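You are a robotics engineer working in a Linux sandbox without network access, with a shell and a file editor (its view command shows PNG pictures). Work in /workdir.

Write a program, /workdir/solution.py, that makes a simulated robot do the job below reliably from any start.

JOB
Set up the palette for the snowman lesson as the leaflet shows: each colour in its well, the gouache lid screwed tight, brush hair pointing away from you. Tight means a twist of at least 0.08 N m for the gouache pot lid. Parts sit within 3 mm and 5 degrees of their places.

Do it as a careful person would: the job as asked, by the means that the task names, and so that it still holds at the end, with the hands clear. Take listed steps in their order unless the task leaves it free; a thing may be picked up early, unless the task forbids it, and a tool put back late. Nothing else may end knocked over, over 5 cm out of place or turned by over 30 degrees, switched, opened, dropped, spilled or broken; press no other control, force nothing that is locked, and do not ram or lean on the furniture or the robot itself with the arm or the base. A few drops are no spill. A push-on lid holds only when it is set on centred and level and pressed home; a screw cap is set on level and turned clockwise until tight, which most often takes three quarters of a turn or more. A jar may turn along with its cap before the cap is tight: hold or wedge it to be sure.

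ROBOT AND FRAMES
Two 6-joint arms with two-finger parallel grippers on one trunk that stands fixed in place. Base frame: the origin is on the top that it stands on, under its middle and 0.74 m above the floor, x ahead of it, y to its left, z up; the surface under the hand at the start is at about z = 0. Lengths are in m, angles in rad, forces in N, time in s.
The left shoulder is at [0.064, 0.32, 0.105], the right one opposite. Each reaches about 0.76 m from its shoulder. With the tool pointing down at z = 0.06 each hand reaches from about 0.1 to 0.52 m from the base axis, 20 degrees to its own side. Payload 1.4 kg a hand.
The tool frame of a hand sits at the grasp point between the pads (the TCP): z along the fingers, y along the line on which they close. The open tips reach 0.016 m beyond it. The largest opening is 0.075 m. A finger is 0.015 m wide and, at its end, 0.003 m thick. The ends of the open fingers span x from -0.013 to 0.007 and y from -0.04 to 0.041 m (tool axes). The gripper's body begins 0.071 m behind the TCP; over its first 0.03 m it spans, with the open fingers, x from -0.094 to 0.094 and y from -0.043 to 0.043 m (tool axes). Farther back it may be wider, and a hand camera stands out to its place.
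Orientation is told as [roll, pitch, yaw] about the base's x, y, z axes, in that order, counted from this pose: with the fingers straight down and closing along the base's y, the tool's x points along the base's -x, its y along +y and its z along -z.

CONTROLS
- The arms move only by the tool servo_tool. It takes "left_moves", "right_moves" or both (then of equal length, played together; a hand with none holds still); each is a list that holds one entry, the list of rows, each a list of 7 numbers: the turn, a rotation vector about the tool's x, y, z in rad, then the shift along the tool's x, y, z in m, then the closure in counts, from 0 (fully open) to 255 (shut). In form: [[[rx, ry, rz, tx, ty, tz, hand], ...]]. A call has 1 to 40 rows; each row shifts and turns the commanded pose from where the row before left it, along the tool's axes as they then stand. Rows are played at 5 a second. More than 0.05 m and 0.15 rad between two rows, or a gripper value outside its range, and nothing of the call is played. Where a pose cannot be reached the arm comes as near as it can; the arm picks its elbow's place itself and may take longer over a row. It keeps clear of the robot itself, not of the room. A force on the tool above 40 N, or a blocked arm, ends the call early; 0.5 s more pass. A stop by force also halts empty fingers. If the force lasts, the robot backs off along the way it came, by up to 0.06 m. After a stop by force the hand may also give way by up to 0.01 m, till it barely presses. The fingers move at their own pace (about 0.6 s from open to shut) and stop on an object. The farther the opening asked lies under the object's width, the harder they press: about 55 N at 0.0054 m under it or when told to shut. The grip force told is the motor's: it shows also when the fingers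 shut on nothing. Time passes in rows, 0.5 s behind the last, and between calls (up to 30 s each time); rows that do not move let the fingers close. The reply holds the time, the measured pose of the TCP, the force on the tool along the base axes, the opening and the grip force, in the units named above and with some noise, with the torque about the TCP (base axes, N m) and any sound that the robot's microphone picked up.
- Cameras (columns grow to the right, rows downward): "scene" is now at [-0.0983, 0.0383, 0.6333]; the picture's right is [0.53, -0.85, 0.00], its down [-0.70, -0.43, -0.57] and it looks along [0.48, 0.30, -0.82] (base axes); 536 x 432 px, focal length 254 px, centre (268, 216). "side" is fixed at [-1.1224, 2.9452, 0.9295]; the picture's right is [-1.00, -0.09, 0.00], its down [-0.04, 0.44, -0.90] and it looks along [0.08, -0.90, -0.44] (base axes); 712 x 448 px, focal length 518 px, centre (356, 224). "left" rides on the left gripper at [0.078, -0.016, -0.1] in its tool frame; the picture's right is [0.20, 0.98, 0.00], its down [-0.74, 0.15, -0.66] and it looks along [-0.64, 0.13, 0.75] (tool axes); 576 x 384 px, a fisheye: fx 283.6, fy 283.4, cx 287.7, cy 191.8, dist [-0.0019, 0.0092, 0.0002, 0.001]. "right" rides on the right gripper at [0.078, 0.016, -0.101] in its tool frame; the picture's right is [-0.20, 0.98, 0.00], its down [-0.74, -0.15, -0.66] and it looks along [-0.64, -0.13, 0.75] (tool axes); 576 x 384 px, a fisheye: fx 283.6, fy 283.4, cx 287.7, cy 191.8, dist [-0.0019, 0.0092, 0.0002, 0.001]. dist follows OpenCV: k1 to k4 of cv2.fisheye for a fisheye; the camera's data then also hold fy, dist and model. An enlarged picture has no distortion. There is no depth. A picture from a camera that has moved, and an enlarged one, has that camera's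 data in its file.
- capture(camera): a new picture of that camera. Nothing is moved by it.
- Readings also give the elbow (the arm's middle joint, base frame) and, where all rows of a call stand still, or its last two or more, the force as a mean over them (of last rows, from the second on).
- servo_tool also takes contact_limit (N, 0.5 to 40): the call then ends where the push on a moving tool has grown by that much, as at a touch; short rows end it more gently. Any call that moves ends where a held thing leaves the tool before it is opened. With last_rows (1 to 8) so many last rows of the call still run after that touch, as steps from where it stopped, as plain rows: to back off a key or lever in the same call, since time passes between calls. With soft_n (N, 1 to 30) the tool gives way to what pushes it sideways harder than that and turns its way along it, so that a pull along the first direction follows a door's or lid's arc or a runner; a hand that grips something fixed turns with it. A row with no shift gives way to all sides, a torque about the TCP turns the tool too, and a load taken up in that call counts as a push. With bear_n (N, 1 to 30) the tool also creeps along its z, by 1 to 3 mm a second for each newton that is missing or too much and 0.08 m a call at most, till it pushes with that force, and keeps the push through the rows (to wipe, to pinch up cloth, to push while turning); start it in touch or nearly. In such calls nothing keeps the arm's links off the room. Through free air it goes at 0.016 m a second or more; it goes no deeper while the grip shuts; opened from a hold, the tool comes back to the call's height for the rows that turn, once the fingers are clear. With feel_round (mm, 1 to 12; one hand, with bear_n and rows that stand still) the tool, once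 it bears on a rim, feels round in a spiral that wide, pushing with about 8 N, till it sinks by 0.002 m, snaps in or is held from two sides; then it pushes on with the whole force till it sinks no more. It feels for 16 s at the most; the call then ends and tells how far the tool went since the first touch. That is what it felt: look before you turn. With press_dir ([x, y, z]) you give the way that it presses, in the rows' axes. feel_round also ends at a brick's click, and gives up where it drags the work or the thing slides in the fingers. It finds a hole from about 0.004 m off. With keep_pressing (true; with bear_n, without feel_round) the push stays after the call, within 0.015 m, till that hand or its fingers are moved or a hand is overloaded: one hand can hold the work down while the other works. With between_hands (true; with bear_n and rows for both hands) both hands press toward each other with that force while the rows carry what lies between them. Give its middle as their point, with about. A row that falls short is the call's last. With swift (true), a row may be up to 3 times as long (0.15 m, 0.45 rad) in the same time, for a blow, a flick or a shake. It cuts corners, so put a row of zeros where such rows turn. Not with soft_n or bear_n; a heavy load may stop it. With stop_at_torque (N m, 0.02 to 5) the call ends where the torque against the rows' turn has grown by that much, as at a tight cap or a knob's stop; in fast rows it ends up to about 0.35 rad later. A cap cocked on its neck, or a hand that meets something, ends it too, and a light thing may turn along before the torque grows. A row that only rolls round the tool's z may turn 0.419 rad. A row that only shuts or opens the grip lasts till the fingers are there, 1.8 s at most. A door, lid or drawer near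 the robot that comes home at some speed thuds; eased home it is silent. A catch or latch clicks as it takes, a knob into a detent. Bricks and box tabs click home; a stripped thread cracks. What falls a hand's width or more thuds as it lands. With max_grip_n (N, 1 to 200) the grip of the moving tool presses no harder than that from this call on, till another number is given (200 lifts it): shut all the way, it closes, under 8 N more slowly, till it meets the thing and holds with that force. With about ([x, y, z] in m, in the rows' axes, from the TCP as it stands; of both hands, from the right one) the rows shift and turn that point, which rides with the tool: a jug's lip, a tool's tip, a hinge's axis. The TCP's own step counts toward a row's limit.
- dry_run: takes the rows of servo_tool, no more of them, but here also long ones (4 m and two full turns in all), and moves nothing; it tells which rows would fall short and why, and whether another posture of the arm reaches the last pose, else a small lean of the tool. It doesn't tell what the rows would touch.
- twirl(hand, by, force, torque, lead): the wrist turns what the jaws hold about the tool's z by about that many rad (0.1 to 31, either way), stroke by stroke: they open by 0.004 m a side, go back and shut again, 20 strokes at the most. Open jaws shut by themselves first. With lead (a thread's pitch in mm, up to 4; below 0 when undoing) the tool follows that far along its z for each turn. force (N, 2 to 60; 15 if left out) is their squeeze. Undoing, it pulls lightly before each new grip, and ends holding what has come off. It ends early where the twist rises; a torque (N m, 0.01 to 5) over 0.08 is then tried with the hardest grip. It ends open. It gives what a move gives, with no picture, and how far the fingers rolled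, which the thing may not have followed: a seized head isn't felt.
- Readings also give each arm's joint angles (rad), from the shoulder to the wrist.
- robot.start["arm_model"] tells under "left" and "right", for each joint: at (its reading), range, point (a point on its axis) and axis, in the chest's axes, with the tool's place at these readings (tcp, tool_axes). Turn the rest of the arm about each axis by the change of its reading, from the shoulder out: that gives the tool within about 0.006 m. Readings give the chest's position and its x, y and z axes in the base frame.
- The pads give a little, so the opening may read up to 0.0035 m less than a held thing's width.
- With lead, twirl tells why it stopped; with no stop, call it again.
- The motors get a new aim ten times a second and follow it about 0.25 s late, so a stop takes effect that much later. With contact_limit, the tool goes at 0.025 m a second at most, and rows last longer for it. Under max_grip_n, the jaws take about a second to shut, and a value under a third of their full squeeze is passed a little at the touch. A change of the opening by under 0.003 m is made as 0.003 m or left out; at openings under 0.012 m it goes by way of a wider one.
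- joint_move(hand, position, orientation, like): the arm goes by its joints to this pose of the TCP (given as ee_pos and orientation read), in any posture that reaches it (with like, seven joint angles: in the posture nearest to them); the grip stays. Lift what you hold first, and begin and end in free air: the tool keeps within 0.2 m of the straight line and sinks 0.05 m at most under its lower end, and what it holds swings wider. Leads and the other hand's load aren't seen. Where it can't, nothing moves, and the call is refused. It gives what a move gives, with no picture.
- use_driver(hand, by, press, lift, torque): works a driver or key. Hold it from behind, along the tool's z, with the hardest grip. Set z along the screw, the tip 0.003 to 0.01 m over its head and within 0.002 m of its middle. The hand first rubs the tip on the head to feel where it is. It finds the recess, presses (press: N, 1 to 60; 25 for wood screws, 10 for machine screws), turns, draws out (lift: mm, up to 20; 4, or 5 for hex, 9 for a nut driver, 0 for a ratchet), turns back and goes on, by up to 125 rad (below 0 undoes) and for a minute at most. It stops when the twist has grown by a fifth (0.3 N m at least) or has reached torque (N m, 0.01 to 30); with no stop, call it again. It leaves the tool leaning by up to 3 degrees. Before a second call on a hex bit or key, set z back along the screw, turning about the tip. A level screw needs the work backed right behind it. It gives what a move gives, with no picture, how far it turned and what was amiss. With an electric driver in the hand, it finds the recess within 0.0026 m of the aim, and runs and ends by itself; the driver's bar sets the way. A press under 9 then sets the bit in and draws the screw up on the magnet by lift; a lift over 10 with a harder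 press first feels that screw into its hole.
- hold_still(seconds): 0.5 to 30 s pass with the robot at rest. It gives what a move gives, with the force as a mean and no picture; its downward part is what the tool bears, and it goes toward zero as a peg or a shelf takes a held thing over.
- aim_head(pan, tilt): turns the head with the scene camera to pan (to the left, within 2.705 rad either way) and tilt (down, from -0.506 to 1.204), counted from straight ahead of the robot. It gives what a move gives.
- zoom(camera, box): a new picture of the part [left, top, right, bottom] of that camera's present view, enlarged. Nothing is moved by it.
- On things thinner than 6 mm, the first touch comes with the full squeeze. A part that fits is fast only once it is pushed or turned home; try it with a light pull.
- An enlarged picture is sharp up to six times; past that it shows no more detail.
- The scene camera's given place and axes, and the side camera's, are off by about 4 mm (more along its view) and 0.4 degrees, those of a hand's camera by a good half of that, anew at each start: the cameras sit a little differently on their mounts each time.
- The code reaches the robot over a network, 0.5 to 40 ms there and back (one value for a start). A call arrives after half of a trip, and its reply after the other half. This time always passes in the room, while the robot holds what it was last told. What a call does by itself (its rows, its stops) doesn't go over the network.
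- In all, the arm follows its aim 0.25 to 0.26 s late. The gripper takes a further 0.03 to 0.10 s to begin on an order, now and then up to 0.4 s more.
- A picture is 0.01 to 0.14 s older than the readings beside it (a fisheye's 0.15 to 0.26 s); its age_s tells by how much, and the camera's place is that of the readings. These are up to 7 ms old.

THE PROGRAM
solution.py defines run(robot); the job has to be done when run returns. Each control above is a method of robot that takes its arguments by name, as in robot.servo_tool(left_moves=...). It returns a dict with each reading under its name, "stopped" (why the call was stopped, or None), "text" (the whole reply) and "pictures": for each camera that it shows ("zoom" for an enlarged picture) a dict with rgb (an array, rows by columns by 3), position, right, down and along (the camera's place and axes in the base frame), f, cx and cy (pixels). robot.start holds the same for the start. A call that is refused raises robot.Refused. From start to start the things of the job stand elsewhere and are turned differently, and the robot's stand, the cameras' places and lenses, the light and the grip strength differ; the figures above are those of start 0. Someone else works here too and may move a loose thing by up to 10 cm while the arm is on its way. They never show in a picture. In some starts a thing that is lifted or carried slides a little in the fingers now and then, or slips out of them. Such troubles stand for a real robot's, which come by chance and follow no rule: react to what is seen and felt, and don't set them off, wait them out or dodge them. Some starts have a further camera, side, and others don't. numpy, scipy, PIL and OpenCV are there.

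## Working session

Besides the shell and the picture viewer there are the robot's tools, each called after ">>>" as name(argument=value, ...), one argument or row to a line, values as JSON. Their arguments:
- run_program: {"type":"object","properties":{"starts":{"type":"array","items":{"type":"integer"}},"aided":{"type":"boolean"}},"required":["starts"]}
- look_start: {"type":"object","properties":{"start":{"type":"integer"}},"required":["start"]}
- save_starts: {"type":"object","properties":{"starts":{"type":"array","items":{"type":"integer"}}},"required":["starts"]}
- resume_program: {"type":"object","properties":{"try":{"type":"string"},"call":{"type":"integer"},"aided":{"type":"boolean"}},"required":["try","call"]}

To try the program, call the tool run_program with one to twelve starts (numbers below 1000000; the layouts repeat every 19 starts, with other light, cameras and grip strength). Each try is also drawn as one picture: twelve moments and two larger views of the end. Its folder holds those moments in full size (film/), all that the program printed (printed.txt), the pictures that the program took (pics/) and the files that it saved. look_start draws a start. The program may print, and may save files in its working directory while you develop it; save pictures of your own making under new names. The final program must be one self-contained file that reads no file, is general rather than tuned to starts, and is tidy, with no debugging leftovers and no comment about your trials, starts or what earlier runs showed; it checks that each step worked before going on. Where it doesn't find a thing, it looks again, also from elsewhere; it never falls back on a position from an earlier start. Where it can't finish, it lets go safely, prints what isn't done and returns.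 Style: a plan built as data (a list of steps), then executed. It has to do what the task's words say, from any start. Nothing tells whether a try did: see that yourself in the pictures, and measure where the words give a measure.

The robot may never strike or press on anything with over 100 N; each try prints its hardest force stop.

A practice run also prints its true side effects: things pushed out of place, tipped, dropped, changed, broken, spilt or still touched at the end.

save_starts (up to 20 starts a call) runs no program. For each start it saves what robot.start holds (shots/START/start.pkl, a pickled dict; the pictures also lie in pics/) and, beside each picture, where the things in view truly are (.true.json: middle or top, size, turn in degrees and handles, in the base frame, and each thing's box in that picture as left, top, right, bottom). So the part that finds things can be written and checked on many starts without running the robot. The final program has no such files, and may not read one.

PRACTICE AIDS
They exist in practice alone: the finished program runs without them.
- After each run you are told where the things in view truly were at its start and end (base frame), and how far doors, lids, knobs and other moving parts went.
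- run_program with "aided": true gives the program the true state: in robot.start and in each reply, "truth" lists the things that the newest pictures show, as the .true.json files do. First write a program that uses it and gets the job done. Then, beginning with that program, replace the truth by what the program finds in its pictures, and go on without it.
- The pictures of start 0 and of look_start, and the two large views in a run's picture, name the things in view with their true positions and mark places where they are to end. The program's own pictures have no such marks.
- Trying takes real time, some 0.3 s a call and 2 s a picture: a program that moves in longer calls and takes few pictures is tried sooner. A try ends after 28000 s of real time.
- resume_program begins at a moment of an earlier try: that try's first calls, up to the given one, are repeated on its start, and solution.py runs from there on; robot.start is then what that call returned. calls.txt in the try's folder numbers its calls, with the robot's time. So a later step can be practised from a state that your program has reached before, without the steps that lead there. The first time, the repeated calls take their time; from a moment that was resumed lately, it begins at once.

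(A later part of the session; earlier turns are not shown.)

>>> run_program(
  starts=[38,41,45,48,53,56],
)

```text
start 38: the program ran to its end; ended at 7 s after 14 calls; force stops 0; side effects: none; picture: runs/010_start38/film.png
truly, at the start (base frame, m): ochre paint pan middle [0.406, 0.588, 0.02], turned 161.0 degrees; orange paint pan middle [0.199, 0.37, 0.02], turned -99.0 degrees; lemon paint pan middle [0.487, 0.697, 0.02], turned 43.0 degrees; leaf green paint pan middle [0.279, 0.547, 0.02], turned -1.0 degrees; turquoise paint pan middle [0.478, 0.597, 0.02], turned 114.0 degrees; cobalt paint pan middle [0.343, 0.538, 0.02], turned 130.0 degrees; violet paint pan middle [0.044, 0.508, 0.011], turned 30.0 degrees; grey paint pan middle [0.331, 0.726, 0.02], turned 119.0 degrees; sienna paint pan middle [0.234, 0.66, 0.02], turned -24.0 degrees; red paint pan middle [0.414, 0.515, 0.02], turned 81.0 degrees; rose paint pan middle [0.099, 0.429, 0.011], turned 43.0 degrees; black paint pan middle [0.412, 0.715, 0.02], turned 166.0 degrees; mixing dish middle [0.3, 0.015, 0.02], turned 0.0 degrees; steel dipper middle [0.505, -0.045, 0.032], turned -94.0 degrees; square gouache pot middle [0.143, 0.434, 0.026], turned -79.0 degrees; teal wash brush middle [0.349, -0.075, 0.029], turned 0.0 degrees
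truly, at the end (base frame, m): ochre paint pan middle [0.406, 0.588, 0.02], turned 161.0 degrees; orange paint pan middle [0.199, 0.37, 0.02], turned -99.0 degrees; lemon paint pan middle [0.487, 0.697, 0.02], turned 43.0 degrees; leaf green paint pan middle [0.279, 0.547, 0.02], turned -1.0 degrees; turquoise paint pan middle [0.478, 0.597, 0.02], turned 114.0 degrees; cobalt paint pan middle [0.343, 0.538, 0.02], turned 130.0 degrees; violet paint pan middle [0.044, 0.508, 0.011], turned 30.0 degrees; grey paint pan middle [0.331, 0.726, 0.02], turned 119.0 degrees; sienna paint pan middle [0.234, 0.66, 0.02], turned -24.0 degrees; red paint pan middle [0.414, 0.515, 0.02], turned 81.0 degrees; rose paint pan middle [0.099, 0.429, 0.011], turned 43.0 degrees; black paint pan middle [0.412, 0.715, 0.02], turned 166.0 degrees; mixing dish middle [0.3, 0.015, 0.02], turned 0.0 degrees; steel dipper middle [0.505, -0.045, 0.032], turned -94.0 degrees; square gouache pot middle [0.143, 0.434, 0.026], turned -79.0 degrees; teal wash brush middle [0.349, -0.075, 0.029], turned 0.0 degrees
0.95 0.97 [350.8 285.7  26.8   0.5  -1.7   1.6] 0.2
right stays

start 41: the program ran to its end; ended at 13 s after 15 calls; force stops 0; side effects: none; picture: runs/010_start41/film.png
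truly, at the start (base frame, m): ochre paint pan middle [0.431, 0.215, 0.02], turned -179.0 degrees; orange paint pan middle [0.31, 0.225, 0.02], turned -156.0 degrees; lemon paint pan middle [0.515, 0.302, 0.02], turned 143.0 degrees; leaf green paint pan middle [0.203, 0.174, 0.02], turned -19.0 degrees; turquoise paint pan middle [0.348, 0.34, 0.019], turned 28.0 degrees; cobalt paint pan middle [0.241, 0.238, 0.02], turned -127.0 degrees; violet paint pan middle [0.092, 0.018, 0.011], turned 50.0 degrees; grey paint pan middle [0.488, 0.174, 0.02], turned 13.0 degrees; sienna paint pan middle [0.104, 0.125, 0.011], turned 67.0 degrees; red paint pan middle [0.48, 0.112, 0.02], turned 174.0 degrees; rose paint pan middle [0.189, -0.008, 0.02], turned 146.0 degrees; black paint pan middle [0.417, 0.157, 0.02], turned -173.0 degrees; mixing dish middle [0.3, -0.385, 0.02], turned 0.0 degrees; steel dipper middle [0.457, -0.4, 0.032], turned 25.0 degrees; square gouache pot middle [0.163, 0.244, 0.028], turned -20.0 degrees; teal wash brush middle [0.349, -0.475, 0.029], turned 0.0 degrees
truly, at the end (base frame, m): ochre paint pan middle [0.431, 0.215, 0.02], turned -179.0 degrees; orange paint pan middle [0.31, 0.225, 0.02], turned -156.0 degrees; lemon paint pan middle [0.515, 0.302, 0.02], turned 143.0 degrees; leaf green paint pan middle [0.203, 0.174, 0.02], turned -19.0 degrees; turquoise paint pan middle [0.348, 0.34, 0.019], turned 28.0 degrees; cobalt paint pan middle [0.241, 0.238, 0.02], turned -127.0 degrees; violet paint pan middle [0.092, 0.018, 0.011], turned 50.0 degrees; grey paint pan middle [0.488, 0.174, 0.02], turned 13.0 degrees; sienna paint pan middle [0.104, 0.125, 0.011], turned 67.0 degrees; red paint pan middle [0.48, 0.112, 0.02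], turned 174.0 degrees; rose paint pan middle [0.189, -0.008, 0.02], turned 146.0 degrees; black paint pan middle [0.417, 0.157, 0.02], turned -173.0 degrees; mixing dish middle [0.3, -0.385, 0.02], turned 0.0 degrees; steel dipper middle [0.457, -0.4, 0.032], turned 25.0 degrees; square gouache pot middle [0.163, 0.244, 0.028], turned -20.0 degrees; teal wash brush middle [0.349, -0.475, 0.029], turned 0.0 degrees
0.92 0.96 [ 349.  -113.    21.9   -0.9    3.2    7.1] 0.2

start 45: the program ran to its end; ended at 7 s after 14 calls; force stops 0; side effects: none; picture: runs/010_start45/film.png
truly, at the start (base frame, m): ochre paint pan middle [0.468, 0.495, 0.02], turned -26.0 degrees; orange paint pan middle [0.182, 0.233, 0.02], turned 22.0 degrees; lemon paint pan middle [0.492, 0.612, 0.02], turned 85.0 degrees; leaf green paint pan middle [0.282, 0.553, 0.02], turned 137.0 degrees; turquoise paint pan middle [0.486, 0.435, 0.02], turned -95.0 degrees; cobalt paint pan middle [0.145, 0.384, 0.011], turned 136.0 degrees; violet paint pan middle [0.358, 0.425, 0.02], turned -79.0 degrees; grey paint pan middle [0.36, 0.614, 0.02], turned 116.0 degrees; sienna paint pan middle [0.046, 0.506, 0.011], turned 138.0 degrees; red paint pan middle [0.419, 0.435, 0.02], turned -94.0 degrees; rose paint pan middle [0.17, 0.324, 0.017], turned 3.0 degrees; black paint pan middle [0.433, 0.601, 0.02], turned 96.0 degrees; mixing dish middle [0.3, -0.085, 0.02], turned 0.0 degrees; steel dipper middle [0.449, -0.068, 0.032], turned -111.0 degrees; square gouache pot middle [0.168, 0.444, 0.029], turned 116.0 degrees; teal wash brush middle [0.349, -0.175, 0.029], turned 0.0 degrees
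truly, at the end (base frame, m): ochre paint pan middle [0.468, 0.495, 0.02], turned -26.0 degrees; orange paint pan middle [0.182, 0.233, 0.02], turned 22.0 degrees; lemon paint pan middle [0.492, 0.612, 0.02], turned 85.0 degrees; leaf green paint pan middle [0.282, 0.553, 0.02], turned 137.0 degrees; turquoise paint pan middle [0.486, 0.435, 0.02], turned -95.0 degrees; cobalt paint pan middle [0.145, 0.384, 0.011], turned 136.0 degrees; violet paint pan middle [0.358, 0.425, 0.02], turned -79.0 degrees; grey paint pan middle [0.36, 0.614, 0.02], turned 116.0 degrees; sienna paint pan middle [0.046, 0.506, 0.011], turned 138.0 degrees; red paint pan middle [0.419, 0.435, 0.02], turned -94.0 degrees; rose paint pan middle [0.17, 0.324, 0.017], turned 3.0 degrees; black paint pan middle [0.433, 0.601, 0.02], turned 96.0 degrees; mixing dish middle [0.3, -0.085, 0.02], turned 0.0 degrees; steel dipper middle [0.449, -0.068, 0.032], turned -111.0 degrees; square gouache pot middle [0.168, 0.444, 0.029], turned 116.0 degrees; teal wash brush middle [0.349, -0.175, 0.029], turned 0.0 degrees
0.94 0.97 [354.  195.3  19.1   5.1   2.5  -4.3] 0.2
right stays

start 48: the program ran to its end; ended at 13 s after 15 calls; force stops 0; side effects: none; picture: runs/010_start48/film.png
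truly, at the start (base frame, m): ochre paint pan middle [0.503, 0.243, 0.018], turned -167.0 degrees; orange paint pan middle [0.122, -0.059, 0.011], turned -50.0 degrees; lemon paint pan middle [0.486, 0.171, 0.02], turned -87.0 degrees; leaf green paint pan middle [0.284, 0.052, 0.02], turned -111.0 degrees; turquoise paint pan middle [0.5, 0.023, 0.02], turned 20.0 degrees; cobalt paint pan middle [0.285, 0.171, 0.02], turned -95.0 degrees; violet paint pan middle [0.375, 0.016, 0.02], turned 101.0 degrees; grey paint pan middle [0.527, 0.107, 0.018], turned -27.0 degrees; sienna paint pan middle [0.355, 0.145, 0.02], turned 61.0 degrees; red paint pan middle [0.448, 0.111, 0.02], turned -143.0 degrees; rose paint pan middle [0.103, 0.041, 0.011], turned 90.0 degrees; black paint pan middle [0.389, 0.23, 0.02], turned -68.0 degrees; mixing dish middle [0.3, -0.485, 0.02], turned 0.0 degrees; steel dipper middle [0.486, -0.463, 0.032], turned 97.0 degrees; square gouache pot middle [0.053, -0.095, 0.023], turned -99.0 degrees; teal wash brush middle [0.349, -0.575, 0.029], turned 0.0 degrees
truly, at the end (base frame, m): ochre paint pan middle [0.503, 0.243, 0.018], turned -167.0 degrees; orange paint pan middle [0.122, -0.059, 0.011], turned -50.0 degrees; lemon paint pan middle [0.486, 0.171, 0.02], turned -87.0 degrees; leaf green paint pan middle [0.284, 0.052, 0.02], turned -111.0 degrees; turquoise paint pan middle [0.5, 0.023, 0.02], turned 20.0 degrees; cobalt paint pan middle [0.285, 0.171, 0.02], turned -95.0 degrees; violet paint pan middle [0.375, 0.016, 0.02], turned 101.0 degrees; grey paint pan middle [0.527, 0.107, 0.018], turned -27.0 degrees; sienna paint pan middle [0.355, 0.145, 0.02], turned 61.0 degrees; red paint pan middle [0.448, 0.111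, 0.02], turned -143.0 degrees; rose paint pan middle [0.103, 0.041, 0.011], turned 90.0 degrees; black paint pan middle [0.389, 0.23, 0.02], turned -68.0 degrees; mixing dish middle [0.3, -0.485, 0.02], turned 0.0 degrees; steel dipper middle [0.486, -0.463, 0.032], turned 97.0 degrees; square gouache pot middle [0.053, -0.095, 0.023], turned -99.0 degrees; teal wash brush middle [0.349, -0.575, 0.029], turned 0.0 degrees
0.91 0.94 [ 355.  -217.6   23.     2.4    1.     5.7] 0.3

start 53: the program ran to its end; ended at 13 s after 15 calls; force stops 0; side effects: none; picture: runs/010_start53/film.png
truly, at the start (base frame, m): ochre paint pan middle [0.413, 0.222, 0.02], turned -15.0 degrees; orange paint pan middle [0.147, 0.052, 0.011], turned -42.0 degrees; lemon paint pan middle [0.486, 0.312, 0.02], turned -30.0 degrees; leaf green paint pan middle [0.162, 0.297, 0.016], turned 144.0 degrees; turquoise paint pan middle [0.53, 0.196, 0.017], turned 59.0 degrees; cobalt paint pan middle [0.137, 0.163, 0.011], turned -94.0 degrees; violet paint pan middle [0.232, 0.227, 0.02], turned 64.0 degrees; grey paint pan middle [0.486, 0.253, 0.02], turned -91.0 degrees; sienna paint pan middle [0.352, 0.321, 0.02], turned -85.0 degrees; red paint pan middle [0.419, 0.321, 0.02], turned 168.0 degrees; rose paint pan middle [0.168, 0.238, 0.016], turned 0.0 degrees; black paint pan middle [0.457, 0.377, 0.02], turned -148.0 degrees; mixing dish middle [0.3, -0.335, 0.02], turned 0.0 degrees; steel dipper middle [0.493, -0.332, 0.032], turned -145.0 degrees; square gouache pot middle [0.085, 0.081, 0.023], turned 115.0 degrees; teal wash brush middle [0.349, -0.425, 0.029], turned 0.0 degrees
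truly, at the end (base frame, m): ochre paint pan middle [0.413, 0.222, 0.02], turned -15.0 degrees; orange paint pan middle [0.147, 0.052, 0.011], turned -42.0 degrees; lemon paint pan middle [0.486, 0.312, 0.02], turned -30.0 degrees; leaf green paint pan middle [0.162, 0.297, 0.016], turned 144.0 degrees; turquoise paint pan middle [0.53, 0.196, 0.017], turned 59.0 degrees; cobalt paint pan middle [0.137, 0.163, 0.011], turned -94.0 degrees; violet paint pan middle [0.232, 0.227, 0.02], turned 64.0 degrees; grey paint pan middle [0.486, 0.253, 0.02], turned -91.0 degrees; sienna paint pan middle [0.352, 0.321, 0.02], turned -85.0 degrees; red paint pan middle [0.419, 0.321, 0.02], turned 168.0 degrees; rose paint pan middle [0.168, 0.238, 0.016], turned 0.0 degrees; black paint pan middle [0.457, 0.377, 0.02], turned -148.0 degrees; mixing dish middle [0.3, -0.335, 0.02], turned 0.0 degrees; steel dipper middle [0.493, -0.332, 0.032], turned -145.0 degrees; square gouache pot middle [0.085, 0.081, 0.023], turned 115.0 degrees; teal wash brush middle [0.349, -0.425, 0.029], turned 0.0 degrees
0.92 0.95 [357.8 -65.6  30.5  -1.8  -7.    4.1] 0.4

start 56: the program ran to its end; ended at 13 s after 15 calls; force stops 0; side effects: none; picture: runs/010_start56/film.png
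truly, at the start (base frame, m): ochre paint pan middle [0.422, 0.165, 0.02], turned 144.0 degrees; orange paint pan middle [0.217, -0.085, 0.02], turned 9.0 degrees; lemon paint pan middle [0.5, 0.013, 0.02], turned 64.0 degrees; leaf green paint pan middle [0.091, -0.039, 0.011], turned -96.0 degrees; turquoise paint pan middle [0.371, 0.234, 0.02], turned 79.0 degrees; cobalt paint pan middle [0.224, 0.114, 0.02], turned -138.0 degrees; violet paint pan middle [0.215, -0.011, 0.02], turned 178.0 degrees; grey paint pan middle [0.425, 0.232, 0.02], turned -23.0 degrees; sienna paint pan middle [0.396, 0.044, 0.02], turned -141.0 degrees; red paint pan middle [0.523, 0.245, 0.017], turned 11.0 degrees; rose paint pan middle [0.151, -0.071, 0.011], turned -140.0 degrees; black paint pan middle [0.513, 0.178, 0.02], turned 7.0 degrees; mixing dish middle [0.3, -0.485, 0.02], turned 0.0 degrees; steel dipper middle [0.434, -0.457, 0.032], turned -81.0 degrees; square gouache pot middle [0.285, 0.027, 0.032], turned 59.0 degrees; teal wash brush middle [0.349, -0.575, 0.029], turned 0.0 degrees
truly, at the end (base frame, m): ochre paint pan middle [0.422, 0.165, 0.02], turned 144.0 degrees; orange paint pan middle [0.217, -0.085, 0.02], turned 9.0 degrees; lemon paint pan middle [0.5, 0.013, 0.02], turned 64.0 degrees; leaf green paint pan middle [0.091, -0.039, 0.011], turned -96.0 degrees; turquoise paint pan middle [0.371, 0.234, 0.02], turned 79.0 degrees; cobalt paint pan middle [0.224, 0.114, 0.02], turned -138.0 degrees; violet paint pan middle [0.215, -0.011, 0.02], turned 178.0 degrees; grey paint pan middle [0.425, 0.232, 0.02], turned -23.0 degrees; sienna paint pan middle [0.396, 0.044, 0.02], turned -141.0 degrees; red paint pan middle [0.523, 0.245, 0.017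], turned 11.0 degrees; rose paint pan middle [0.151, -0.071, 0.011], turned -140.0 degrees; black paint pan middle [0.513, 0.178, 0.02], turned 7.0 degrees; mixing dish middle [0.3, -0.485, 0.02], turned 0.0 degrees; steel dipper middle [0.434, -0.457, 0.032], turned -81.0 degrees; square gouache pot middle [0.285, 0.027, 0.032], turned 59.0 degrees; teal wash brush middle [0.349, -0.575, 0.029], turned 0.0 degrees
0.89 0.94 [ 351.  -206.3   23.5    2.9    0.7    5.2] 0.2
```

```bash
cd /workdir && ls -la . src runs
```

```text
.:
total 160
drwxr-xr-x  9 agent agent  4096 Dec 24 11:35 .
drwxr-xr-x 22 root  root   4096 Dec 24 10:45 ..
drwxr-xr-x  2 agent agent  4096 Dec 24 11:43 __pycache__
-rw-r--r--  1 agent agent  1934 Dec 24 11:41 dev.py
-rw-r--r--  1 agent agent   651 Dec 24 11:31 devrun.py
-rw-r--r--  1 agent agent  2216 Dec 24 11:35 dims.py
-rw-r--r--  1 agent agent  3332 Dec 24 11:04 fit.py
-rw-r--r--  1 agent agent  7785 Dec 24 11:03 lib.py
-rw-r--r--  1 agent agent   950 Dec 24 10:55 mont.py
drwxr-xr-x  2 agent agent  4096 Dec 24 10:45 pics
drwxr-xr-x 17 agent agent  4096 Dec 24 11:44 runs
drwxr-xr-x 40 agent agent  4096 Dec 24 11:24 shots
-rw-r--r--  1 agent agent  1620 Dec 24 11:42 solution.py
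drwxr-xr-x  2 agent agent  4096 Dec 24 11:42 src
drwxr-xr-x  3 agent agent  4096 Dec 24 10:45 start0
-rw-r--r--  1 agent agent  1292 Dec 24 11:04 t1.py
-rw-r--r--  1 agent agent  1860 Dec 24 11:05 t2.py
-rw-r--r--  1 agent agent   934 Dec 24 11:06 t3.py
-rw-r--r--  1 agent agent   461 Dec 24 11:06 t4.py
-rw-r--r--  1 agent agent  1080 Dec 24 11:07 t5.py
-rw-r--r--  1 agent agent  1448 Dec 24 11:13 t6.py
-rw-r--r--  1 agent agent   468 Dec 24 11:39 t7.py
-rw-r--r--  1 agent agent  2624 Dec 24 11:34 t8.py
-rw-r--r--  1 agent agent 53648 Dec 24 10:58 truth.pkl
drwxr-xr-x  3 agent agent  4096 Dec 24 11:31 v

runs:
total 68
drwxr-xr-x 17 agent agent 4096 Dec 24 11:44 .
drwxr-xr-x  9 agent agent 4096 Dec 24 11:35 ..
drwxr-xr-x  4 agent agent 4096 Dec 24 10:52 002_start0
drwxr-xr-x  4 agent agent 4096 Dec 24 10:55 003_start0
drwxr-xr-x  4 agent agent 4096 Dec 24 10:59 004_start0
drwxr-xr-x  4 agent agent 4096 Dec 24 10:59 004_start13
drwxr-xr-x  4 agent agent 4096 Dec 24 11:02 005_start2
drwxr-xr-x  4 agent agent 4096 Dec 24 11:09 006_start2
drwxr-xr-x  4 agent agent 4096 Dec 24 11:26 008_start0
drwxr-xr-x  4 agent agent 4096 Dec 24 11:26 008_start4
drwxr-xr-x  4 agent agent 4096 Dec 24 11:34 009_start2
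drwxr-xr-x  4 agent agent 4096 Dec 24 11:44 010_start38
drwxr-xr-x  4 agent agent 4096 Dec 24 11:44 010_start41
drwxr-xr-x  4 agent agent 4096 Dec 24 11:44 010_start45
drwxr-xr-x  4 agent agent 4096 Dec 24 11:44 010_start48
drwxr-xr-x  4 agent agent 4096 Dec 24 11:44 010_start53
drwxr-xr-x  4 agent agent 4096 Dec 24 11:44 010_start56

src:
total 64
drwxr-xr-x 2 agent agent  4096 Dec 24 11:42 .
drwxr-xr-x 9 agent agent  4096 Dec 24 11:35 ..
-rw-r--r-- 1 agent agent  2370 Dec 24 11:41 a_geometry.py
-rw-r--r-- 1 agent agent 12364 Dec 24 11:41 b_vision.py
-rw-r--r-- 1 agent agent  7260 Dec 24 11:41 c_shapes.py
-rw-r--r-- 1 agent agent 13943 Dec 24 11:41 d_arm.py
-rw-r--r-- 1 agent agent  4800 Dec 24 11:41 e_desk.py
-rw-r--r-- 1 agent agent  2390 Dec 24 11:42 g_motion.py
```

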